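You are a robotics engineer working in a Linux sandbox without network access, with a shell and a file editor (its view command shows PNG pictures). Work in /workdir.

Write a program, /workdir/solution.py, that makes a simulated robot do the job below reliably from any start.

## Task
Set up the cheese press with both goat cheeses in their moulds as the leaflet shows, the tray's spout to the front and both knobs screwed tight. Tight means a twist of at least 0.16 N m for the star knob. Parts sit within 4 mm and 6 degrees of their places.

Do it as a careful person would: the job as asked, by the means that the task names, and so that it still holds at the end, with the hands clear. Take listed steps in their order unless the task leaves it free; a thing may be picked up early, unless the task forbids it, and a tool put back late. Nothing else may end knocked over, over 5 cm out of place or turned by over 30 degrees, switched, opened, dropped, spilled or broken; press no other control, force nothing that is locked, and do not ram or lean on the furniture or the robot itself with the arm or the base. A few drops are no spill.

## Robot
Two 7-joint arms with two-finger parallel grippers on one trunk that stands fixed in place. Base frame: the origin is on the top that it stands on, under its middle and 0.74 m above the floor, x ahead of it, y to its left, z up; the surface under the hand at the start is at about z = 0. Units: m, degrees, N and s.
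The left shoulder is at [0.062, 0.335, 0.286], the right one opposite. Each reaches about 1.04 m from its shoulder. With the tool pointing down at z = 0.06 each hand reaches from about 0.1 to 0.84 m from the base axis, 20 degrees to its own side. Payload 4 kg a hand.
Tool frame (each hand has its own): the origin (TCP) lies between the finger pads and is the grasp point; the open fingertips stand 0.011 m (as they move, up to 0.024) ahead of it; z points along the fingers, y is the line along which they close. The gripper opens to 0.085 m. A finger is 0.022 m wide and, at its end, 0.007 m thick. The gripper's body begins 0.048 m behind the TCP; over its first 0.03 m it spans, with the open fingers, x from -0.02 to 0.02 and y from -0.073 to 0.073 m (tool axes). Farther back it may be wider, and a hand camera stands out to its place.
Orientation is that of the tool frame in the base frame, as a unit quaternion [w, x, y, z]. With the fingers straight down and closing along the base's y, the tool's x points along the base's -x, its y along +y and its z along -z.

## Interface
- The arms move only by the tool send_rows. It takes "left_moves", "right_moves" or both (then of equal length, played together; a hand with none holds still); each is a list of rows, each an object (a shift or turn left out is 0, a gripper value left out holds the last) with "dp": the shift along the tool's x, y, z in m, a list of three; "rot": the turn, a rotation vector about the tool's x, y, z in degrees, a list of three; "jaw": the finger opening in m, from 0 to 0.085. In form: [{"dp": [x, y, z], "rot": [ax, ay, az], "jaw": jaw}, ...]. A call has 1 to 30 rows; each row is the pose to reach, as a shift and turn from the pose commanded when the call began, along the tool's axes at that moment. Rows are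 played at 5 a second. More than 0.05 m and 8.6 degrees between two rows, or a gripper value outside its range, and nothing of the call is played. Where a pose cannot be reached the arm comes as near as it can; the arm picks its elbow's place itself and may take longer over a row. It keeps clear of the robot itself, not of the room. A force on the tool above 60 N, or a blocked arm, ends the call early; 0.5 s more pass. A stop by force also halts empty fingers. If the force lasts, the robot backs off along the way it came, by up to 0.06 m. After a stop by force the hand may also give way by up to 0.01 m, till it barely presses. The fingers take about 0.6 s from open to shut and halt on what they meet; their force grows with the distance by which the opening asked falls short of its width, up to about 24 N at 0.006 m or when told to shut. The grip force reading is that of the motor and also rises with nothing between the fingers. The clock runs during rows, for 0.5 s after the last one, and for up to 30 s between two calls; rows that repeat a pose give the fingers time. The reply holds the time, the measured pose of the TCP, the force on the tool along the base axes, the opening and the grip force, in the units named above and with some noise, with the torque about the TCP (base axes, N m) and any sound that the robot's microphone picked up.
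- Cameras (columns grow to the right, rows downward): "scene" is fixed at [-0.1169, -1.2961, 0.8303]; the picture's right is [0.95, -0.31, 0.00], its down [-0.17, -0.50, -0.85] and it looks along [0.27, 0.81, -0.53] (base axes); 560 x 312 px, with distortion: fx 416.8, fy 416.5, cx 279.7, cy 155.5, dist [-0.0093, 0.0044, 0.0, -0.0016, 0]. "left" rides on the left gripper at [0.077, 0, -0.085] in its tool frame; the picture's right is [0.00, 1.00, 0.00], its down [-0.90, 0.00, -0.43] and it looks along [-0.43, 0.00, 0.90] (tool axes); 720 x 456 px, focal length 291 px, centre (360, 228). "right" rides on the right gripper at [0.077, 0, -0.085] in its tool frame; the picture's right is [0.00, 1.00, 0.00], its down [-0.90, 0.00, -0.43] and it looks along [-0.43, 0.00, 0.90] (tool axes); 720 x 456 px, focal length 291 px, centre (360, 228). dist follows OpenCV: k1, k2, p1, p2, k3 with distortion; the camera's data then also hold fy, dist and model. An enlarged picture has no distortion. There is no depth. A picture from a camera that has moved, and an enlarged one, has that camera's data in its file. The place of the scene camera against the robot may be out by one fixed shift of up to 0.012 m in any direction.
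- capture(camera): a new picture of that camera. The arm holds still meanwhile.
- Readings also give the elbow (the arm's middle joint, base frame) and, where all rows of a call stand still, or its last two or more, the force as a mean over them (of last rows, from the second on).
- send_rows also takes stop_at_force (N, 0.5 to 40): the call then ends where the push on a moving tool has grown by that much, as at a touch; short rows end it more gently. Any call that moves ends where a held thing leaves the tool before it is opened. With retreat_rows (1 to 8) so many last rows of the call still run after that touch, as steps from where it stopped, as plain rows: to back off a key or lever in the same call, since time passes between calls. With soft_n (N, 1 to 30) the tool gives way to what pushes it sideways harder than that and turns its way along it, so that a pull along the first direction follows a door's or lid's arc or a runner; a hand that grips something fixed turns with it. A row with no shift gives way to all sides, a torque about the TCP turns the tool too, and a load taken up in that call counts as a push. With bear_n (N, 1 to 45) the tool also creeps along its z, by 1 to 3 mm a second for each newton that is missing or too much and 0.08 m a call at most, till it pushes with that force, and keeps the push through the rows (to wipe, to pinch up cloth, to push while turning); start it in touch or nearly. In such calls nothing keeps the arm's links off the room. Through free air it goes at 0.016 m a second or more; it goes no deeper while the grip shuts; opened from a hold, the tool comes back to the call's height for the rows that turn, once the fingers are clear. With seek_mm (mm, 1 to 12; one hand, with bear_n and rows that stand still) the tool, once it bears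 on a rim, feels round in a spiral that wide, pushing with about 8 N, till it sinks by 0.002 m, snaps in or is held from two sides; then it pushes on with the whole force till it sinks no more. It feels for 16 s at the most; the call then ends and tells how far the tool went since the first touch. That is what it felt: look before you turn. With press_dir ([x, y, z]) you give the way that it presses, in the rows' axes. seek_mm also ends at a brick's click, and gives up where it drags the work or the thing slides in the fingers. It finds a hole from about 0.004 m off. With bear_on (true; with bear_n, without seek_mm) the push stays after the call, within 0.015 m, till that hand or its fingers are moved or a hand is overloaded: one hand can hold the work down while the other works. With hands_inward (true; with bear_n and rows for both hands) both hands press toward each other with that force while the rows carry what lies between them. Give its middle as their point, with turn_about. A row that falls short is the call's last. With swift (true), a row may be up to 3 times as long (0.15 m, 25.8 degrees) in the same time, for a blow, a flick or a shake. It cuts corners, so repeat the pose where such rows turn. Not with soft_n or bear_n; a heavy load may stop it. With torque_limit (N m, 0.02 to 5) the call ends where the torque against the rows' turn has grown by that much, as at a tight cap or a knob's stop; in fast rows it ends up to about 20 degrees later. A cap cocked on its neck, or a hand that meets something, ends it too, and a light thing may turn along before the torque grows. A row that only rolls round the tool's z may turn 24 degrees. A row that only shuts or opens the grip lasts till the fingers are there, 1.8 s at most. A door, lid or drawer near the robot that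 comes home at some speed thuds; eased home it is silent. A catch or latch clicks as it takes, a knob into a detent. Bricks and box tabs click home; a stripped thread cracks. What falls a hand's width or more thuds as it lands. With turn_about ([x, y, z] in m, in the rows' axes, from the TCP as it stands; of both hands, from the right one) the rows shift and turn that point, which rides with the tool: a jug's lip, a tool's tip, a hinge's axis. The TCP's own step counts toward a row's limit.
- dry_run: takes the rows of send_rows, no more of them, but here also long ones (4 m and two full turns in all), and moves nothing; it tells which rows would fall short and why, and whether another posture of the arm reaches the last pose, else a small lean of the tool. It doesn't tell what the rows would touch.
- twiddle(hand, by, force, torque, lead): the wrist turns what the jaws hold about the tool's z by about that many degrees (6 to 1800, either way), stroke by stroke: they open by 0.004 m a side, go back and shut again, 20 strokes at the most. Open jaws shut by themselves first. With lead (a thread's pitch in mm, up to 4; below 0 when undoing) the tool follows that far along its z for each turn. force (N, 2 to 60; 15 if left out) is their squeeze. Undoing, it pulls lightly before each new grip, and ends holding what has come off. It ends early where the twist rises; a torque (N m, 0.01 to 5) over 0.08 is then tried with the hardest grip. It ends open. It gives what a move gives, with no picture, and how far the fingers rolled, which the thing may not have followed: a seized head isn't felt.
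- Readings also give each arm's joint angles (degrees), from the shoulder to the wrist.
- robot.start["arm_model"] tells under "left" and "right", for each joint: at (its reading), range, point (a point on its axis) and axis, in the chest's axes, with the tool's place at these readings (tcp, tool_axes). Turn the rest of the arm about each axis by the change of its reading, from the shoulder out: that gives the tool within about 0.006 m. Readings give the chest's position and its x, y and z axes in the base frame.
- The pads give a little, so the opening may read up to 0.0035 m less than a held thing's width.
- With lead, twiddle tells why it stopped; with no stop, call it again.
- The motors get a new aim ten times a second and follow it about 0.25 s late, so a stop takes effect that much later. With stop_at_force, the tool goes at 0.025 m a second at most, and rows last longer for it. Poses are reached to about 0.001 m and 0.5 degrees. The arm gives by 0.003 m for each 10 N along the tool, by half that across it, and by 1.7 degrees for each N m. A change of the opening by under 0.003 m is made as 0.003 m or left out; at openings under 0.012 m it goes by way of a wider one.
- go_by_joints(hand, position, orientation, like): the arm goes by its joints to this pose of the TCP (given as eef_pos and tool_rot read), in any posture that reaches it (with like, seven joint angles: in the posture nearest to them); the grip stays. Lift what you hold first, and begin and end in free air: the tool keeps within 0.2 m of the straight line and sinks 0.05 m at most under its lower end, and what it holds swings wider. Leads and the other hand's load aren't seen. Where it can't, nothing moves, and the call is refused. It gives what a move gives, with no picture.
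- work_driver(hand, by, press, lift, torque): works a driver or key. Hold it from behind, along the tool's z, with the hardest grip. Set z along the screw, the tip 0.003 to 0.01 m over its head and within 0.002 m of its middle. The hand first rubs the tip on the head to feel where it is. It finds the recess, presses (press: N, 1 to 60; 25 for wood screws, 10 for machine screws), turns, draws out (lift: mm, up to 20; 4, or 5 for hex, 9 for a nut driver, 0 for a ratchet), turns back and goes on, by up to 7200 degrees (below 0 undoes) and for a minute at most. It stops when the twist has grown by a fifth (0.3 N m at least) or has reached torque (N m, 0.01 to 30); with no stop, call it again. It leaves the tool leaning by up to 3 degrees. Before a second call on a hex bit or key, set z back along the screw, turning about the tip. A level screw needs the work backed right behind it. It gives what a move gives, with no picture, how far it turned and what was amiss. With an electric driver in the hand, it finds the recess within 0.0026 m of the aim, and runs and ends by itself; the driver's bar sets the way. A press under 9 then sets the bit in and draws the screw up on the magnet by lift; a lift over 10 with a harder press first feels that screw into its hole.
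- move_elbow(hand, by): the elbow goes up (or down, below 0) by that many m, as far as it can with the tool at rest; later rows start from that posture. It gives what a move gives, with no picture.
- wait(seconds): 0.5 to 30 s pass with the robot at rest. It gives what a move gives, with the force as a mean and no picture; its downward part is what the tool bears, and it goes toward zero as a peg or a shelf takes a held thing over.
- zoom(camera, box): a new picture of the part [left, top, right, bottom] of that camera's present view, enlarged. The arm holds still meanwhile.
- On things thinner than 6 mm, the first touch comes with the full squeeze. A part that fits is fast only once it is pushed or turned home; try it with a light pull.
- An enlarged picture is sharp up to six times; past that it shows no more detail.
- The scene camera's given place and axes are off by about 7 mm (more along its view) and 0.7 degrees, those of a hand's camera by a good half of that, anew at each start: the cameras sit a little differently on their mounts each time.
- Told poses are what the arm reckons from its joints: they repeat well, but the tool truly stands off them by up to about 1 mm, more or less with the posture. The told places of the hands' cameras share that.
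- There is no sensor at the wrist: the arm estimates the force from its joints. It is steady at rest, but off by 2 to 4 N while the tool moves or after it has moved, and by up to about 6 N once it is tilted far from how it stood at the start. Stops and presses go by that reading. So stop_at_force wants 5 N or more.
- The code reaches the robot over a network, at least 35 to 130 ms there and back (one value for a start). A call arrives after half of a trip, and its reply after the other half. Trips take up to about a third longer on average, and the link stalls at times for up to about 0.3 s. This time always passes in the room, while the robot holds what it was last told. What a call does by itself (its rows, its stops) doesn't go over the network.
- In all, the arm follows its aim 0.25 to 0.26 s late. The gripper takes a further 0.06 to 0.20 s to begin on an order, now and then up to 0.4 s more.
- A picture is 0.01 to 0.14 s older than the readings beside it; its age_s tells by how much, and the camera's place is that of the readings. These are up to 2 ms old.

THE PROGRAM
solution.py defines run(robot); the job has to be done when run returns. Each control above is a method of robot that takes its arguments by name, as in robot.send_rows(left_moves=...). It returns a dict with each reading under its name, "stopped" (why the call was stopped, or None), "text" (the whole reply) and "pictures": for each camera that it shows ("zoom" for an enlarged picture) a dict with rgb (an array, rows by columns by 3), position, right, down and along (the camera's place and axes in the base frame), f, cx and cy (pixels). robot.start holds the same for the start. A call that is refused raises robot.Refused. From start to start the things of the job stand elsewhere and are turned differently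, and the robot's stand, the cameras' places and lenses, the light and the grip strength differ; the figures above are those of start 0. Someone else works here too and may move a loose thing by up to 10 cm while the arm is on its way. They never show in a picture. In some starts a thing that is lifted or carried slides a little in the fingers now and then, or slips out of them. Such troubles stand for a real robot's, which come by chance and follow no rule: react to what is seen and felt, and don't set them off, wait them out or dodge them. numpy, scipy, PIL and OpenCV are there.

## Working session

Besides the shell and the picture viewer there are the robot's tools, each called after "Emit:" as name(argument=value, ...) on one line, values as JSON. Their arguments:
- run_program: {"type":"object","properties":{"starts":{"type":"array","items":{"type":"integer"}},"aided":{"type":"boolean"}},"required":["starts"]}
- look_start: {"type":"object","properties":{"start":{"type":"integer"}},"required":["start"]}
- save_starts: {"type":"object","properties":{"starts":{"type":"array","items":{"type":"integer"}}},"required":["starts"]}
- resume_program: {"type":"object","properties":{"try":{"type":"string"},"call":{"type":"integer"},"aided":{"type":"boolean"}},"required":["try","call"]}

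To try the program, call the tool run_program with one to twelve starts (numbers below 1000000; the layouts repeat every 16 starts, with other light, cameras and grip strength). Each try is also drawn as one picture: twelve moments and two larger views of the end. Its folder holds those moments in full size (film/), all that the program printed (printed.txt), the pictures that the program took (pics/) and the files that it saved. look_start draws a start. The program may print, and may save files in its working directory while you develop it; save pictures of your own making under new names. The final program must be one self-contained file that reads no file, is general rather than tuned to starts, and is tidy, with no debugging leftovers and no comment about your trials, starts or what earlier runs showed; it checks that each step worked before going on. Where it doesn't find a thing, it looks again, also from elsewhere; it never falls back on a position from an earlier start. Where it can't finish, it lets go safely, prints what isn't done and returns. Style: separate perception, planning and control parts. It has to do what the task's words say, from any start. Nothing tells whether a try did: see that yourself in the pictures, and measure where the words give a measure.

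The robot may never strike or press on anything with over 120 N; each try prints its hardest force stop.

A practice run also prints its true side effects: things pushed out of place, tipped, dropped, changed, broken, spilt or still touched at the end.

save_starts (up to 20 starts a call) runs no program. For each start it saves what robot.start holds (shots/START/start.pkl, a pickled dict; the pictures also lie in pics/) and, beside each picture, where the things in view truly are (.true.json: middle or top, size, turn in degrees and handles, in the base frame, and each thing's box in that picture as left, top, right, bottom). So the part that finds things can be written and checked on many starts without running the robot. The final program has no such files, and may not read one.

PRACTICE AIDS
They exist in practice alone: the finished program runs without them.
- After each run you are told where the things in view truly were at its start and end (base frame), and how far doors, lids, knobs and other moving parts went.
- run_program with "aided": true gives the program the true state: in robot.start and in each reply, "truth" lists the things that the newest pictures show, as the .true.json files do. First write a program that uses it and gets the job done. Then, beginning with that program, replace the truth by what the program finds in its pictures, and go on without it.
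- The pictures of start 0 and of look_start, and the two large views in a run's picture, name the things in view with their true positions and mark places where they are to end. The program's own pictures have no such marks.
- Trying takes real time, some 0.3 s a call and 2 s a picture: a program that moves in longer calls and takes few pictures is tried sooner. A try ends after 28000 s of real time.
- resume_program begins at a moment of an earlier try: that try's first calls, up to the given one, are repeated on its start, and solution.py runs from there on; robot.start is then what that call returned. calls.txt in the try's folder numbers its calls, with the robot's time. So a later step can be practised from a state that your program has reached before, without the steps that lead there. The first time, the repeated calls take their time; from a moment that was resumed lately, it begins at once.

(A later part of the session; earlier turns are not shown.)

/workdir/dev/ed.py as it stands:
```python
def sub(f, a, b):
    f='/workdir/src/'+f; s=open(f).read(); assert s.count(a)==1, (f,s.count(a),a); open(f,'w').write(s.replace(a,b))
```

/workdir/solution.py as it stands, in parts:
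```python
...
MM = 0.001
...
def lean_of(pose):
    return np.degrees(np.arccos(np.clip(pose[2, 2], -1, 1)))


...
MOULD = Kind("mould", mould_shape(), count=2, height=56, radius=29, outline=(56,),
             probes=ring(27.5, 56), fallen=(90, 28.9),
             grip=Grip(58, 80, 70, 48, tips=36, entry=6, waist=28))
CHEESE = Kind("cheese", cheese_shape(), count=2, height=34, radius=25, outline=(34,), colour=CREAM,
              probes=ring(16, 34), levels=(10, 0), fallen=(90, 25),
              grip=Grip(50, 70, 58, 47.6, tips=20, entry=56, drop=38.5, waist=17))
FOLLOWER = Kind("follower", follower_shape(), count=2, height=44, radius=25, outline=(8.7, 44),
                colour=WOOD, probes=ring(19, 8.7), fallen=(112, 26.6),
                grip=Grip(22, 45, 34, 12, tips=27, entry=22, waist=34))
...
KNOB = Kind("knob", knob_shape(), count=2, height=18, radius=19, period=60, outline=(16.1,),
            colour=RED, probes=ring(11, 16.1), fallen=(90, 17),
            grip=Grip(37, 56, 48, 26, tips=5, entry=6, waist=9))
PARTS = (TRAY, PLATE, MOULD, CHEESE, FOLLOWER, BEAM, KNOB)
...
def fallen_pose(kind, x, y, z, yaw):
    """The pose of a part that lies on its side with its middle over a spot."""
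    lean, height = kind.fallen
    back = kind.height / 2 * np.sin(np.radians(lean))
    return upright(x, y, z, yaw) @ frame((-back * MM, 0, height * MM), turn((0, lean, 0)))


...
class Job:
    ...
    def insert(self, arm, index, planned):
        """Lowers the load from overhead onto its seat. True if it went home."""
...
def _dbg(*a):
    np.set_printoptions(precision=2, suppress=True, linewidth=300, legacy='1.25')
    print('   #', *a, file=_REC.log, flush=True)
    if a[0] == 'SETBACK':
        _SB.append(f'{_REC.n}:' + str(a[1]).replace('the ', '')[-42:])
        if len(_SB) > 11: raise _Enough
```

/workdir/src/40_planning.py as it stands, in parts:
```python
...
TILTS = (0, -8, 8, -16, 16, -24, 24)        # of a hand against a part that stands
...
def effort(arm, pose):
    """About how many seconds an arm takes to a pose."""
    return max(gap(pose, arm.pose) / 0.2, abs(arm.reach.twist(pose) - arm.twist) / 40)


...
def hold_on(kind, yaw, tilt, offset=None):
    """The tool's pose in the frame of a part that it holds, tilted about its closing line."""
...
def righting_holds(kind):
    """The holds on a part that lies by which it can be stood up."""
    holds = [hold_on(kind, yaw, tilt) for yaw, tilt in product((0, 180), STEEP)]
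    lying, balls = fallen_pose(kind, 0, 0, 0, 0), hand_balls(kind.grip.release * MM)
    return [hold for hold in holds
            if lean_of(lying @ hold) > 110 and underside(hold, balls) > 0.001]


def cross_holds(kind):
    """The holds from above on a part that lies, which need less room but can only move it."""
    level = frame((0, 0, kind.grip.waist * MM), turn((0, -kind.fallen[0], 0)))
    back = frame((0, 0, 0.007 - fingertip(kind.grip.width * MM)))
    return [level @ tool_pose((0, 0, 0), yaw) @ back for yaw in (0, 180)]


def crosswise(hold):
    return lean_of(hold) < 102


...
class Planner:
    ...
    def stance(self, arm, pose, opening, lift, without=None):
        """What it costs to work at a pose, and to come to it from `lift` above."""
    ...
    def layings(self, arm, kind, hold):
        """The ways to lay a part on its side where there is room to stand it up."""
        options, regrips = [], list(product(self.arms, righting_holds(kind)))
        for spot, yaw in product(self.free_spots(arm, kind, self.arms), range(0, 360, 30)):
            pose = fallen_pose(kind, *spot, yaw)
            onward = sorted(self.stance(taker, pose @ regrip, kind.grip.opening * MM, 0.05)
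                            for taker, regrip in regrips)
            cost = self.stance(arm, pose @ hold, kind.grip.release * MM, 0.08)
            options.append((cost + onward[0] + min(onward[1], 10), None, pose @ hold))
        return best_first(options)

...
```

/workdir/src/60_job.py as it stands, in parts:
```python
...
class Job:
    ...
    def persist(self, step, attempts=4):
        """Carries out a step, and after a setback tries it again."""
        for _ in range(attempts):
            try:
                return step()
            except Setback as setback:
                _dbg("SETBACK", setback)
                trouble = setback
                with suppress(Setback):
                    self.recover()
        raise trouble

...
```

View /workdir/dev/a.png

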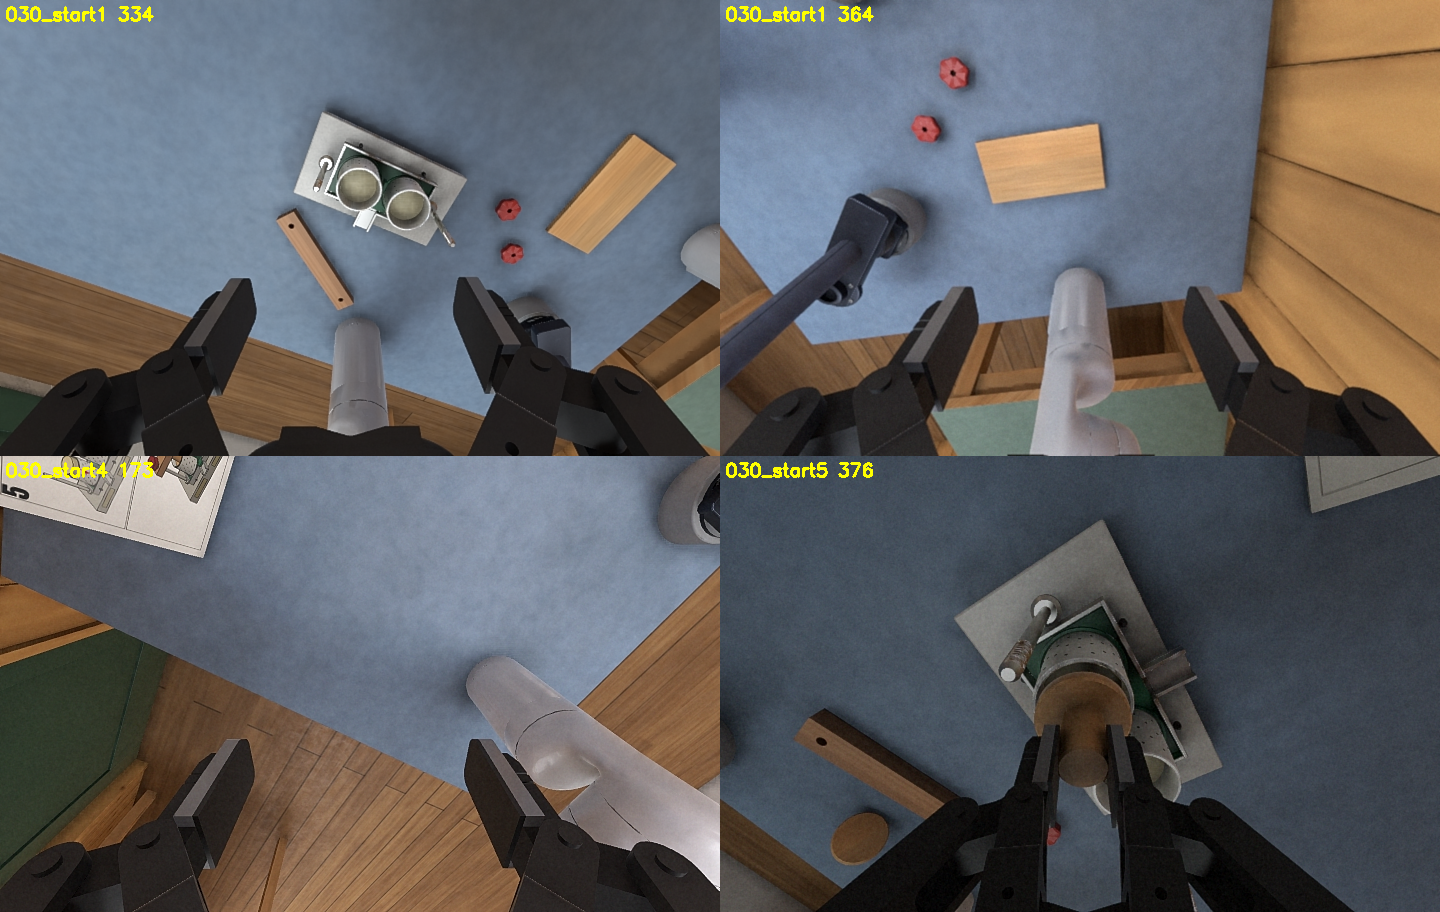

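```bash
cd /workdir; python3 - <<'E'
import sys; sys.path.insert(0,'dev')
from ed import sub
sub('40_planning.py','''            pose = fallen_pose(kind, *spot, yaw)
            onward = sorted(self.stance(taker, pose @ regrip, kind.grip.opening * MM, 0.05)
                            for taker, regrip in regrips)
            cost = self.stance(arm, pose @ hold, kind.grip.release * MM, 0.08)
            options.append((cost + onward[0] + min(onward[1], 10), None, pose @ hold))
''','''            lying = fallen_pose(kind, *spot, yaw)
            onward = sorted(self.stance(taker, lying @ regrip, kind.grip.opening * MM, 0.05)
                            for taker, regrip in regrips)
            pose = lying @ hold
            cost = self.stance(arm, pose, kind.grip.release * MM, 0.08) + 0.3 * effort(arm, pose)
            options.append((cost + onward[0] + min(onward[1], 10), None, pose))
''')
sub('40_planning.py','''def crosswise(hold):
''','''def crosswise(hold):
    """Whether a hold is about square to the part's axis."""
''')
E
./build.sh final; python3 dev/lint.py; diff dev/solution_029.py solution.py | grep -c '^[<>]'; grep -n "_dbg\|open(" solution.py; awk 'length>100' solution.py | wc -l; python3 - <<'E'
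exec(open('/workdir/solution.py').read())
for k in (MOULD,CHEESE,FOLLOWER,KNOB): print(k.name,[round(lean_of(h)) for h in righting_holds(k)],[round(lean_of(h)) for h in cross_holds(k)])
print([ (k.name,min(round(lean_of(hold_on(k,0,t))) for t in TILTS)) for k in PARTS])
E
```

```text
2399 solution.py
undefined set()
unused []
attrs? ['Refused', 'append', 'pop', 'remove', 'update']
99
1562:    def in_the_open(self, pose):
1581:        return sorted((spot for spot in spots if self.in_the_open(spot)
1593:            if (arm.reach.margin(pose) > 0.01 and self.in_the_open(pose) and not arm.load
1606:            if (arm.reach.margin(pose) > 0.01 and self.in_the_open(pose) and not arm.load
0
mould [145, 135, 125, 145, 135, 125, 115] [90, 90]
cheese [145, 135, 125, 145, 135, 125, 115] [90, 90]
follower [135, 125, 135, 125, 115] [68, 68]
knob [145, 135, 145, 135, 125, 115] [90, 90]
[('tray', 154), ('drain plate', 156), ('mould', 156), ('cheese', 156), ('follower', 156), ('beam', 156), ('knob', 156)]
```

Emit:
run_program(starts=[65])

```text
start 65: the program ran to its end; ended at 876 s after 438 calls; force stops 0; side effects: none; picture: runs/031_start65/film.png
truly, at the start (base frame, m): press base middle [0.361, 0.196, 0.076], turned -132.0 degrees; whey tray middle [0.586, 0.309, 0.009], turned 107.0 degrees; drain plate middle [0.456, 0.509, 0.014], turned -58.0 degrees; cheese mould middle [0.642, 0.538, 0.028], turned -128.0 degrees; fresh goat cheese middle [0.195, -0.101, 0.027], turned -70.0 degrees; wooden follower middle [0.083, 0.049, 0.022], turned -18.0 degrees; cheese mould middle [0.772, 0.365, 0.028], turned -124.0 degrees; fresh goat cheese middle [0.247, -0.181, 0.027], turned -136.0 degrees; wooden follower middle [0.509, 0.039, 0.022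], turned 178.0 degrees; press beam middle [0.253, 0.34, 0.009], turned -171.0 degrees; star knob middle [0.251, 0.01, 0.009], turned 140.0 degrees; star knob middle [0.165, 0.012, 0.009], turned 60.0 degrees; small cheese board middle [0.215, -0.149, 0.005], turned -136.0 degrees
truly, at the end (base frame, m): press base middle [0.361, 0.196, 0.076], turned -132.0 degrees; whey tray middle [0.35, 0.207, 0.04], turned -132.0 degrees; drain plate middle [0.363, 0.195, 0.049], turned -132.0 degrees; cheese mould middle [0.386, 0.221, 0.069], turned -128.0 degrees; wooden follower middle [0.339, 0.169, 0.097], turned 0.0 degrees; cheese mould middle [0.34, 0.169, 0.069], turned 135.0 degrees; wooden follower middle [0.386, 0.222, 0.097], turned -134.0 degrees; press beam middle [0.362, 0.196, 0.128], turned -132.0 degrees; star knob middle [0.418, 0.259, 0.147], turned -145.0 degrees; star knob middle [0.304, 0.133, 0.147], turned -175.0 degrees
The press is set up and both knobs are tight.
```

```bash
cd /workdir; python3 - <<'E'
import sys; sys.path.insert(0,'dev')
from ed import sub
sub('60_job.py','''                _dbg("SETBACK", setback)
                trouble = setback
''','''                _dbg("SETBACK", setback)
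                print(f"Setback: {setback}.")
                trouble = setback
''')
E
./build.sh final; python3 dev/lint.py; md5sum solution.py; rm -rf /tmp/src_032; cp -r src /tmp/src_032
```

```text
2400 solution.py
undefined set()
unused []
attrs? ['Refused', 'append', 'pop', 'remove', 'update']
0ef5783ee004a672a3b323789d83d0cd  solution.py
```

Emit:
run_program(starts=[68,69,73,77,80,81,82,83,86,87,88,90])

```text
start 68: the program ran to its end; ended at 833 s after 384 calls; force stops 0; side effects: none; picture: runs/032_start68/film.png
truly, at the start (base frame, m): press base middle [0.502, -0.291, 0.076], turned 177.0 degrees; whey tray middle [0.444, 0.082, 0.009], turned -78.0 degrees; drain plate middle [0.193, 0.093, 0.014], turned -106.0 degrees; cheese mould middle [0.231, 0.261, 0.028], turned -150.0 degrees; fresh goat cheese middle [0.291, -0.489, 0.027], turned -149.0 degrees; wooden follower middle [0.442, -0.575, 0.022], turned 0.0 degrees; cheese mould middle [0.441, 0.255, 0.028], turned 75.0 degrees; fresh goat cheese middle [0.395, -0.485, 0.027], turned -90.0 degrees; wooden follower middle [0.414, -0.051, 0.022], turned 95.0 degrees; press beam middle [0.245, -0.108, 0.009], turned 103.0 degrees; star knob middle [0.413, -0.176, 0.009], turned -92.0 degrees; star knob middle [0.155, -0.321, 0.009], turned 62.0 degrees; leaflet middle [0.632, 0.174, 0.133], turned -90.0 degrees; small cheese board middle [0.35, -0.485, 0.005], turned -90.0 degrees
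truly, at the end (base frame, m): press base middle [0.502, -0.291, 0.076], turned 177.0 degrees; whey tray middle [0.502, -0.275, 0.04], turned 177.0 degrees; drain plate middle [0.501, -0.292, 0.049], turned -3.0 degrees; cheese mould middle [0.467, -0.29, 0.069], turned 101.0 degrees; wooden follower middle [0.536, -0.293, 0.097], turned 42.0 degrees; cheese mould middle [0.536, -0.293, 0.069], turned 11.0 degrees; wooden follower middle [0.467, -0.29, 0.097], turned 63.0 degrees; press beam middle [0.501, -0.291, 0.128], turned -3.0 degrees; star knob middle [0.417, -0.287, 0.147], turned -150.0 degrees; star knob middle [0.586, -0.295, 0.147], turned -43.0 degrees; small cheese board middle [0.35, -0.485, 0.005], turned -90.0 degrees
The press is set up and both knobs are tight.

start 69: the program ran to its end; ended at 859 s after 403 calls; force stops 0; side effects: none; picture: runs/032_start69/film.png
truly, at the start (base frame, m): press base middle [0.391, -0.144, 0.076], turned 94.0 degrees; whey tray middle [0.488, 0.105, 0.009], turned -77.0 degrees; drain plate middle [0.249, 0.102, 0.014], turned 124.0 degrees; cheese mould middle [0.26, 0.242, 0.028], turned -86.0 degrees; fresh goat cheese middle [0.366, -0.619, 0.027], turned -36.0 degrees; wooden follower middle [0.603, -0.426, 0.022], turned 20.0 degrees; cheese mould middle [0.467, 0.252, 0.028], turned -68.0 degrees; fresh goat cheese middle [0.444, -0.558, 0.027], turned -58.0 degrees; wooden follower middle [0.411, -0.319, 0.022], turned 165.0 degrees; press beam middle [0.162, -0.151, 0.009], turned 107.0 degrees; star knob middle [0.258, -0.272, 0.009], turned -145.0 degrees; star knob middle [0.422, -0.45, 0.009], turned -29.0 degrees; leaflet middle [0.684, 0.118, 0.133], turned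 -92.0 degrees
truly, at the end (base frame, m): press base middle [0.391, -0.144, 0.076], turned 94.0 degrees; whey tray middle [0.407, -0.143, 0.04], turned 93.0 degrees; drain plate middle [0.391, -0.144, 0.049], turned -87.0 degrees; cheese mould middle [0.39, -0.109, 0.069], turned -98.0 degrees; wooden follower middle [0.393, -0.178, 0.097], turned 97.0 degrees; cheese mould middle [0.393, -0.178, 0.069], turned -126.0 degrees; wooden follower middle [0.39, -0.108, 0.097], turned -162.0 degrees; press beam middle [0.391, -0.144, 0.128], turned 94.0 degrees; star knob middle [0.396, -0.229, 0.147], turned -161.0 degrees; star knob middle [0.386, -0.059, 0.147], turned 83.0 degrees
Setback: the tray is no longer there.
Setback: the left arm was stopped: stopped in row 5 (left hand): the held thing left the tool; the commanded pose is now the measured one.
The press is set up and both knobs are tight.

start 73: the program ran to its end; ended at 841 s after 392 calls; force stops 0; side effects: none; picture: runs/032_start73/film.png
truly, at the start (base frame, m): press base middle [0.386, -0.122, 0.076], turned -89.0 degrees; whey tray middle [0.482, 0.102, 0.009], turned 99.0 degrees; drain plate middle [0.192, -0.001, 0.014], turned 148.0 degrees; cheese mould middle [0.329, 0.182, 0.028], turned -60.0 degrees; fresh goat cheese middle [0.292, -0.544, 0.027], turned -97.0 degrees; wooden follower middle [0.528, -0.261, 0.022], turned -72.0 degrees; cheese mould middle [0.484, 0.251, 0.028], turned -119.0 degrees; fresh goat cheese middle [0.381, -0.555, 0.027], turned -97.0 degrees; wooden follower middle [0.18, -0.268, 0.022], turned -177.0 degrees; press beam middle [0.262, -0.219, 0.009], turned 91.0 degrees; star knob middle [0.391, -0.312, 0.009],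 turned -121.0 degrees; star knob middle [0.416, -0.396, 0.009], turned -162.0 degrees; leaflet middle [0.669, 0.14, 0.133], turned -90.0 degrees
truly, at the end (base frame, m): press base middle [0.387, -0.122, 0.076], turned -89.0 degrees; whey tray middle [0.371, -0.122, 0.04], turned -90.0 degrees; drain plate middle [0.388, -0.122, 0.049], turned -89.0 degrees; cheese mould middle [0.389, -0.157, 0.069], turned -120.0 degrees; wooden follower middle [0.389, -0.157, 0.097], turned -41.0 degrees; cheese mould middle [0.388, -0.087, 0.069], turned -163.0 degrees; wooden follower middle [0.389, -0.088, 0.097], turned 139.0 degrees; press beam middle [0.387, -0.123, 0.128], turned 90.0 degrees; star knob middle [0.387, -0.207, 0.147], turned -56.0 degrees; star knob middle [0.386, -0.037, 0.147], turned -56.0 degrees; leaflet middle [0.669, 0.14, 0.133], turned -90.0 degrees; small cheese board middle [0.336, -0.549, 0.005], turned -97.0 degrees
Setback: the follower is no longer there.
The press is set up and both knobs are tight.

start 77: the program ran to its end; ended at 883 s after 430 calls; force stops 0; side effects: none; picture: runs/032_start77/film.png
truly, at the start (base frame, m): press base middle [0.555, -0.217, 0.076], turned -71.0 degrees; whey tray middle [0.453, 0.047, 0.009], turned 50.0 degrees; drain plate middle [0.18, 0.082, 0.014], turned -91.0 degrees; cheese mould middle [0.217, 0.226, 0.028], turned -85.0 degrees; wooden follower middle [0.155, -0.212, 0.022], turned 70.0 degrees; cheese mould middle [0.435, 0.194, 0.028], turned -91.0 degrees; fresh goat cheese middle [0.308, -0.538, 0.027], turned -58.0 degrees; wooden follower middle [0.492, -0.423, 0.022], turned 108.0 degrees; press beam middle [0.262, -0.125, 0.009], turned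 78.0 degrees; star knob middle [0.343, -0.308, 0.009], turned 41.0 degrees; star knob middle [0.296, -0.395, 0.009], turned 36.0 degrees; leaflet middle [0.688, 0.174, 0.133], turned -82.0 degrees
truly, at the end (base frame, m): press base middle [0.555, -0.217, 0.076], turned -71.0 degrees; whey tray middle [0.54, -0.222, 0.04], turned -71.0 degrees; drain plate middle [0.556, -0.216, 0.049], turned -71.0 degrees; cheese mould middle [0.569, -0.249, 0.069], turned 158.0 degrees; fresh goat cheese middle [0.547, -0.184, 0.058], turned -40.0 degrees; wooden follower middle [0.569, -0.249, 0.097], turned -15.0 degrees; cheese mould middle [0.546, -0.184, 0.069], turned -86.0 degrees; fresh goat cheese middle [0.569, -0.25, 0.058], turned -53.0 degrees; wooden follower middle [0.545, -0.183, 0.097], turned 112.0 degrees; press beam middle [0.555, -0.216, 0.128], turned -71.0 degrees; star knob middle [0.582, -0.297, 0.147], turned 8.0 degrees; star knob middle [0.527, -0.137, 0.147], turned -172.0 degrees; leaflet middle [0.688, 0.174, 0.133], turned -82.0 degrees
The press is set up and both knobs are tight.

start 80: the program ran to its end; ended at 910 s after 428 calls; force stops 0; side effects: none; picture: runs/032_start80/film.png
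truly, at the start (base frame, m): press base middle [0.321, -0.188, 0.076], turned 87.0 degrees; whey tray middle [0.406, 0.039, 0.009], turned -100.0 degrees; drain plate middle [0.495, -0.209, 0.014], turned -12.0 degrees; cheese mould middle [0.209, 0.083, 0.028], turned 110.0 degrees; wooden follower middle [0.384, -0.409, 0.022], turned 27.0 degrees; cheese mould middle [0.289, 0.177, 0.028], turned -61.0 degrees; fresh goat cheese middle [0.3, -0.602, 0.027], turned -97.0 degrees; wooden follower middle [0.506, -0.45, 0.022], turned 32.0 degrees; press beam middle [0.127, -0.19, 0.009], turned -144.0 degrees; star knob middle [0.286, -0.401, 0.009], turned 161.0 degrees; star knob middle [0.202, -0.454, 0.009], turned -115.0 degrees; leaflet middle [0.612, 0.147, 0.133], turned -87.0 degrees; small cheese board middle [0.255, -0.597, 0.005], turned -97.0 degrees
truly, at the end (base frame, m): press base middle [0.321, -0.188, 0.076], turned 87.0 degrees; whey tray middle [0.338, -0.189, 0.04], turned 87.0 degrees; drain plate middle [0.321, -0.187, 0.049], turned -93.0 degrees; cheese mould middle [0.323, -0.152, 0.069], turned 46.0 degrees; wooden follower middle [0.32, -0.221, 0.097], turned 84.0 degrees; cheese mould middle [0.32, -0.222, 0.069], turned -126.0 degrees; wooden follower middle [0.324, -0.151, 0.097], turned 105.0 degrees; press beam middle [0.322, -0.188, 0.128], turned 87.0 degrees; star knob middle [0.325, -0.103, 0.147], turned -83.0 degrees; star knob middle [0.317, -0.273, 0.147], turned 16.0 degrees; small cheese board middle [0.255, -0.597, 0.005], turned -97.0 degrees; leaflet middle [0.612, 0.147, 0.133], turned -87.0 degrees
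The press is set up and both knobs are tight.

start 81: the program ran to its end; ended at 928 s after 460 calls; force stops 0; side effects: none; picture: runs/032_start81/film.png
truly, at the start (base frame, m): press base middle [0.361, 0.196, 0.076], turned -132.0 degrees; whey tray middle [0.586, 0.309, 0.009], turned 107.0 degrees; drain plate middle [0.456, 0.509, 0.014], turned -58.0 degrees; cheese mould middle [0.642, 0.538, 0.028], turned -128.0 degrees; fresh goat cheese middle [0.195, -0.101, 0.027], turned -70.0 degrees; wooden follower middle [0.083, 0.049, 0.022], turned -18.0 degrees; cheese mould middle [0.772, 0.365, 0.028], turned -124.0 degrees; fresh goat cheese middle [0.247, -0.181, 0.027], turned -136.0 degrees; wooden follower middle [0.509, 0.039, 0.022], turned 178.0 degrees; press beam middle [0.253, 0.34, 0.009], turned -171.0 degrees; star knob middle [0.251, 0.01, 0.009], turned 140.0 degrees; star knob middle [0.165, 0.012, 0.009], turned 60.0 degrees; small cheese board middle [0.215, -0.149, 0.005], turned -136.0 degrees
truly, at the end (base frame, m): press base middle [0.361, 0.196, 0.076], turned -132.0 degrees; whey tray middle [0.349, 0.207, 0.04], turned -132.0 degrees; drain plate middle [0.362, 0.195, 0.049], turned -132.0 degrees; cheese mould middle [0.386, 0.222, 0.069], turned -125.0 degrees; wooden follower middle [0.34, 0.168, 0.097], turned -14.0 degrees; cheese mould middle [0.34, 0.169, 0.069], turned -106.0 degrees; wooden follower middle [0.386, 0.222, 0.097], turned -149.0 degrees; press beam middle [0.361, 0.195, 0.128], turned -132.0 degrees; star knob middle [0.304, 0.133, 0.147], turned 51.0 degrees; star knob middle [0.418, 0.259, 0.147], turned -173.0 degrees; small cheese board middle [0.215, -0.149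, 0.005], turned -136.0 degrees
The press is set up and both knobs are tight.

start 82: the program ran to its end; ended at 910 s after 407 calls; force stops 0; side effects: none; picture: runs/032_start82/film.png
truly, at the start (base frame, m): press base middle [0.296, -0.069, 0.076], turned -164.0 degrees; whey tray middle [0.423, 0.158, 0.009], turned -76.0 degrees; drain plate middle [0.21, 0.15, 0.014], turned 155.0 degrees; cheese mould middle [0.287, 0.321, 0.028], turned -85.0 degrees; fresh goat cheese middle [0.213, -0.513, 0.027], turned -95.0 degrees; wooden follower middle [0.482, -0.014, 0.022], turned -66.0 degrees; cheese mould middle [0.443, 0.321, 0.028], turned -57.0 degrees; fresh goat cheese middle [0.285, -0.498, 0.027], turned -95.0 degrees; wooden follower middle [0.496, -0.141, 0.022], turned -171.0 degrees; press beam middle [0.175, -0.286, 0.009], turned 69.0 degrees; star knob middle [0.406, -0.296, 0.009], turned -109.0 degrees; star knob middle [0.277, -0.242, 0.009], turned -120.0 degrees; leaflet middle [0.653, 0.132, 0.133], turned -94.0 degrees
truly, at the end (base frame, m): press base middle [0.296, -0.069, 0.076], turned -164.0 degrees; whey tray middle [0.29, -0.053, 0.04], turned -164.0 degrees; drain plate middle [0.295, -0.068, 0.049], turned -164.0 degrees; cheese mould middle [0.262, -0.077, 0.069], turned -114.0 degrees; wooden follower middle [0.262, -0.077, 0.097], turned -50.0 degrees; cheese mould middle [0.329, -0.059, 0.069], turned -71.0 degrees; wooden follower middle [0.328, -0.059, 0.097], turned -155.0 degrees; press beam middle [0.295, -0.068, 0.128], turned 16.0 degrees; star knob middle [0.377, -0.046, 0.147], turned -108.0 degrees; star knob middle [0.214, -0.092, 0.147], turned -26.0 degrees; leaflet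 middle [0.653, 0.132, 0.133], turned -94.0 degrees; small cheese board middle [0.258, -0.517, 0.005], turned -95.0 degrees
The press is set up and both knobs are tight.

start 83: the program ran to its end; ended at 828 s after 383 calls; force stops 0; side effects: none; picture: runs/032_start83/film.png
truly, at the start (base frame, m): press base middle [0.409, -0.125, 0.076], turned -93.0 degrees; whey tray middle [0.448, 0.111, 0.009], turned -83.0 degrees; drain plate middle [0.189, -0.046, 0.014], turned -22.0 degrees; cheese mould middle [0.312, 0.103, 0.028], turned -124.0 degrees; fresh goat cheese middle [0.274, -0.543, 0.027], turned -98.0 degrees; wooden follower middle [0.537, -0.122, 0.022], turned 63.0 degrees; cheese mould middle [0.319, 0.212, 0.028], turned -97.0 degrees; fresh goat cheese middle [0.363, -0.555, 0.027], turned -98.0 degrees; wooden follower middle [0.602, -0.361, 0.022], turned 134.0 degrees; press beam middle [0.224, -0.257, 0.009], turned 110.0 degrees; star knob middle [0.453, -0.297, 0.009], turned -59.0 degrees; star knob middle [0.465, -0.43, 0.009], turned -125.0 degrees; leaflet middle [0.684, 0.16, 0.133], turned -81.0 degrees; small cheese board middle [0.318, -0.549, 0.005], turned -98.0 degrees
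truly, at the end (base frame, m): press base middle [0.409, -0.125, 0.076], turned -93.0 degrees; whey tray middle [0.393, -0.124, 0.04], turned -93.0 degrees; drain plate middle [0.41, -0.125, 0.049], turned -93.0 degrees; cheese mould middle [0.412, -0.089, 0.069], turned -127.0 degrees; wooden follower middle [0.412, -0.089, 0.097], turned 91.0 degrees; cheese mould middle [0.408, -0.159, 0.069], turned -145.0 degrees; wooden follower middle [0.409, -0.159, 0.097], turned 176.0 degrees; press beam middle [0.409, -0.125, 0.128], turned 87.0 degrees; star knob middle [0.405, -0.21, 0.147], turned -28.0 degrees; star knob middle [0.413, -0.04, 0.147], turned -15.0 degrees; leaflet middle [0.684, 0.16, 0.133], turned -81.0 degrees; small cheese board middle [0.318, -0.549, 0.005], turned -98.0 degrees
The press is set up and both knobs are tight.

start 86: the program ran to its end; ended at 814 s after 395 calls; force stops 0; side effects: none; picture: runs/032_start86/film.png
truly, at the start (base frame, m): press base middle [0.392, 0.122, 0.076], turned -133.0 degrees; whey tray middle [0.567, 0.244, 0.009], turned -139.0 degrees; drain plate middle [0.475, 0.417, 0.014], turned -39.0 degrees; cheese mould middle [0.624, 0.472, 0.028], turned -130.0 degrees; fresh goat cheese middle [0.066, -0.098, 0.027], turned -142.0 degrees; wooden follower middle [0.268, -0.196, 0.022], turned -139.0 degrees; cheese mould middle [0.692, 0.378, 0.028], turned 179.0 degrees; fresh goat cheese middle [0.121, -0.169, 0.027], turned -142.0 degrees; wooden follower middle [0.527, 0.08, 0.022], turned 46.0 degrees; press beam middle [0.322, 0.287, 0.009], turned -161.0 degrees; star knob middle [0.204, 0.042, 0.009], turned -137.0 degrees; star knob middle [0.212, -0.104, 0.009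], turned -164.0 degrees; small cheese board middle [0.094, -0.134, 0.005], turned -142.0 degrees
truly, at the end (base frame, m): press base middle [0.392, 0.122, 0.076], turned -134.0 degrees; whey tray middle [0.38, 0.133, 0.04], turned -134.0 degrees; drain plate middle [0.393, 0.121, 0.049], turned -134.0 degrees; cheese mould middle [0.418, 0.147, 0.069], turned -146.0 degrees; wooden follower middle [0.369, 0.094, 0.097], turned -153.0 degrees; cheese mould middle [0.369, 0.095, 0.069], turned 74.0 degrees; wooden follower middle [0.418, 0.147, 0.097], turned 47.0 degrees; press beam middle [0.392, 0.122, 0.128], turned -134.0 degrees; star knob middle [0.451, 0.184, 0.147], turned -70.0 degrees; star knob middle [0.334, 0.06, 0.147], turned -174.0 degrees; leaflet middle [0.814, 0.123, 0.133], turned -143.0 degrees
The press is set up and both knobs are tight.

start 87: the program ran to its end; ended at 885 s after 413 calls; force stops 0; side effects: none; picture: runs/032_start87/film.png
truly, at the start (base frame, m): press base middle [0.235, -0.158, 0.076], turned -110.0 degrees; whey tray middle [0.405, 0.05, 0.009], turned -89.0 degrees; drain plate middle [0.174, 0.077, 0.014], turned 96.0 degrees; cheese mould middle [0.28, 0.209, 0.028], turned 109.0 degrees; fresh goat cheese middle [0.369, -0.566, 0.027], turned -111.0 degrees; wooden follower middle [0.501, -0.321, 0.022], turned -159.0 degrees; cheese mould middle [0.294, 0.096, 0.028], turned -9.0 degrees; fresh goat cheese middle [0.453, -0.598, 0.027], turned -111.0 degrees; wooden follower middle [0.448, -0.412, 0.022], turned -166.0 degrees; press beam middle [0.415, -0.223, 0.009], turned 87.0 degrees; star knob middle [0.306, -0.363, 0.009], turned -29.0 degrees; star knob middle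 [0.22, -0.405, 0.009], turned -103.0 degrees; leaflet middle [0.6, 0.183, 0.133], turned -93.0 degrees; small cheese board middle [0.411, -0.582, 0.005], turned -111.0 degrees
truly, at the end (base frame, m): press base middle [0.235, -0.158, 0.076], turned -110.0 degrees; whey tray middle [0.22, -0.152, 0.04], turned -110.0 degrees; drain plate middle [0.235, -0.158, 0.049], turned 69.0 degrees; cheese mould middle [0.223, -0.19, 0.069], turned 45.0 degrees; wooden follower middle [0.223, -0.19, 0.097], turned -59.0 degrees; cheese mould middle [0.248, -0.125, 0.069], turned -15.0 degrees; wooden follower middle [0.248, -0.125, 0.097], turned -112.0 degrees; press beam middle [0.235, -0.158, 0.128], turned 70.0 degrees; star knob middle [0.265, -0.078, 0.147], turned 55.0 degrees; star knob middle [0.205, -0.237, 0.147], turned -5.0 degrees
The press is set up and both knobs are tight.

start 88: the program ran to its end; ended at 943 s after 469 calls; force stops 0; side effects: none; picture: runs/032_start88/film.png
truly, at the start (base frame, m): press base middle [0.386, 0.076, 0.076], turned -44.0 degrees; whey tray middle [0.579, 0.178, 0.009], turned -135.0 degrees; drain plate middle [0.426, 0.28, 0.014], turned -50.0 degrees; cheese mould middle [0.602, 0.447, 0.028], turned -126.0 degrees; fresh goat cheese middle [0.159, -0.198, 0.027], turned -121.0 degrees; wooden follower middle [0.444, -0.113, 0.022], turned -156.0 degrees; cheese mould middle [0.558, 0.307, 0.028], turned 51.0 degrees; fresh goat cheese middle [0.236, -0.244, 0.027], turned -121.0 degrees; press beam middle [0.167, 0.273, 0.009], turned 63.0 degrees; star knob middle [0.257, -0.054, 0.009], turned 111.0 degrees; star knob middle [0.213, 0.0, 0.009], turned 7.0 degrees; leaflet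 middle [0.736, 0.063, 0.133], turned -141.0 degrees; small cheese board middle [0.197, -0.221, 0.005], turned -121.0 degrees
truly, at the end (base frame, m): press base middle [0.386, 0.076, 0.076], turned -44.0 degrees; whey tray middle [0.376, 0.064, 0.04], turned -44.0 degrees; drain plate middle [0.387, 0.075, 0.049], turned -44.0 degrees; cheese mould middle [0.413, 0.051, 0.069], turned 174.0 degrees; wooden follower middle [0.414, 0.05, 0.097], turned -155.0 degrees; cheese mould middle [0.363, 0.099, 0.069], turned -23.0 degrees; wooden follower middle [0.362, 0.099, 0.097], turned -92.0 degrees; press beam middle [0.386, 0.077, 0.128], turned 136.0 degrees; star knob middle [0.447, 0.017, 0.147], turned -28.0 degrees; star knob middle [0.325, 0.136, 0.147], turned 35.0 degrees
Setback: the left arm was stopped: stopped in row 6 (left hand): the held thing left the tool; the commanded pose is now the measured one.
The press is set up and both knobs are tight.

start 90: the program ran to its end; ended at 799 s after 372 calls; force stops 0; side effects: none; picture: runs/032_start90/film.png
truly, at the start (base frame, m): press base middle [0.57, -0.203, 0.076], turned 179.0 degrees; whey tray middle [0.494, -0.008, 0.009], turned 76.0 degrees; drain plate middle [0.225, 0.171, 0.014], turned 119.0 degrees; cheese mould middle [0.343, 0.201, 0.028], turned -80.0 degrees; fresh goat cheese middle [0.307, -0.546, 0.027], turned 29.0 degrees; wooden follower middle [0.309, -0.369, 0.022], turned -164.0 degrees; cheese mould middle [0.457, 0.246, 0.028], turned -36.0 degrees; fresh goat cheese middle [0.38, -0.593, 0.027], turned -112.0 degrees; wooden follower middle [0.569, -0.375, 0.022], turned -159.0 degrees; press beam middle [0.251, -0.043, 0.009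], turned -26.0 degrees; star knob middle [0.272, -0.241, 0.009], turned 42.0 degrees; star knob middle [0.405, -0.375, 0.009], turned -104.0 degrees; leaflet middle [0.697, 0.161, 0.133], turned -86.0 degrees
truly, at the end (base frame, m): press base middle [0.57, -0.204, 0.076], turned 179.0 degrees; whey tray middle [0.571, -0.187, 0.04], turned 179.0 degrees; drain plate middle [0.57, -0.203, 0.049], turned 179.0 degrees; cheese mould middle [0.605, -0.204, 0.069], turned -141.0 degrees; wooden follower middle [0.535, -0.202, 0.097], turned -134.0 degrees; cheese mould middle [0.535, -0.202, 0.069], turned -68.0 degrees; wooden follower middle [0.606, -0.203, 0.097], turned -145.0 degrees; press beam middle [0.57, -0.204, 0.128], turned -2.0 degrees; star knob middle [0.485, -0.202, 0.147], turned 104.0 degrees; star knob middle [0.655, -0.205, 0.147], turned -91.0 degrees; leaflet middle [0.697, 0.161, 0.133], turned -86.0 degrees
The press is set up and both knobs are tight.
```

```bash
cd /workdir; md5sum solution.py runs/032_start88/solution.py; cat runs/032_*/printed.txt | cut -c1-110 | sort | uniq -c; grep -n "_dbg\|truth\|pickle" solution.py | wc -l
```

```text
0ef5783ee004a672a3b323789d83d0cd  solution.py
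0ef5783ee004a672a3b323789d83d0cd  runs/032_start88/solution.py
      1 Setback: the follower is no longer there.
      1 Setback: the left arm was stopped: stopped in row 5 (left hand): the held thing left the tool; the commanded p
      1 Setback: the left arm was stopped: stopped in row 6 (left hand): the held thing left the tool; the commanded p
      1 Setback: the tray is no longer there.
     12 The press is set up and both knobs are tight.
0
```

View /workdir/runs/032_start88/film.png

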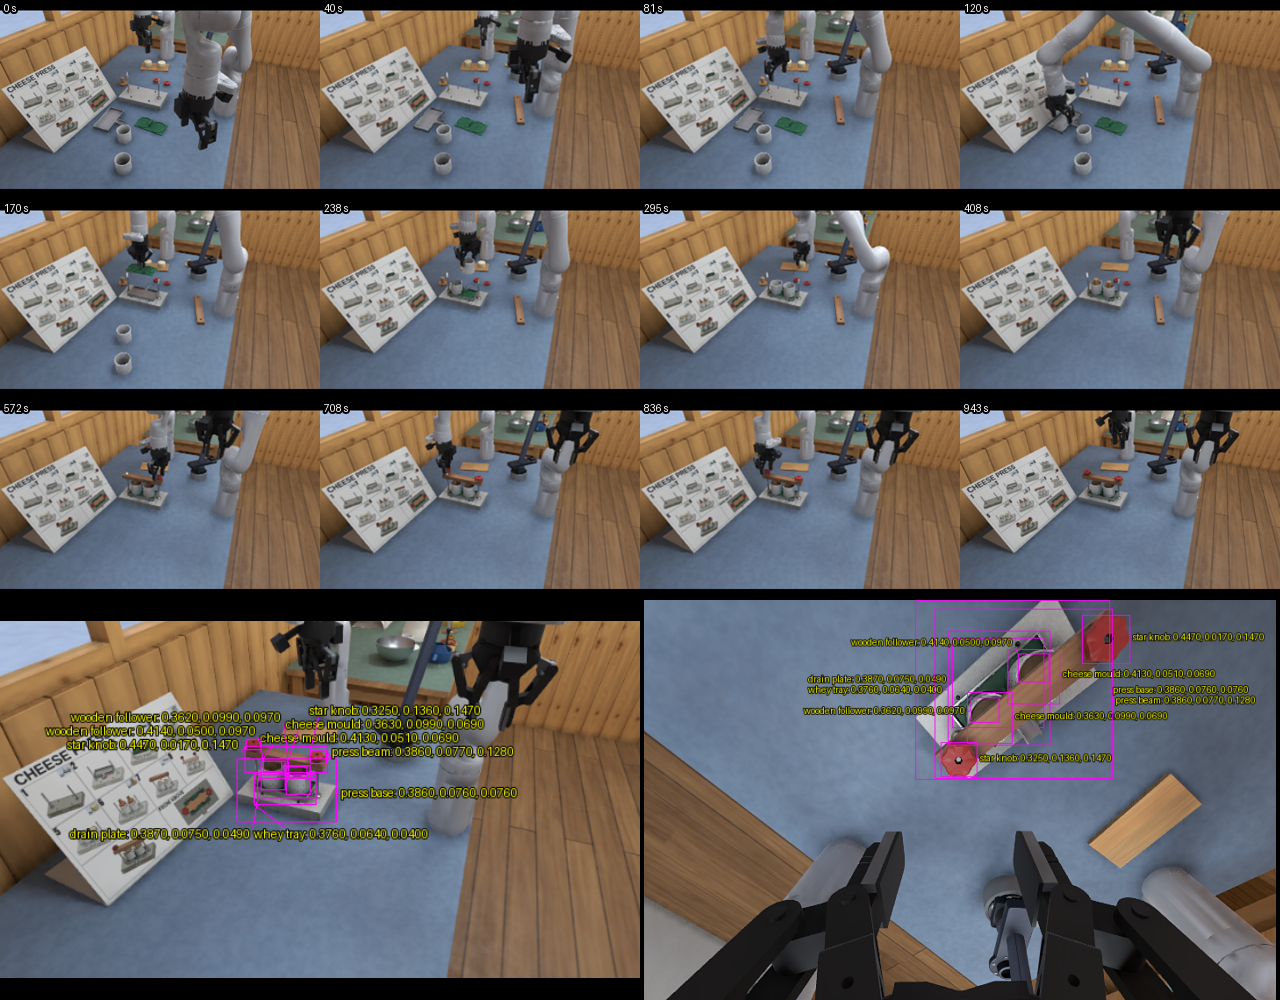

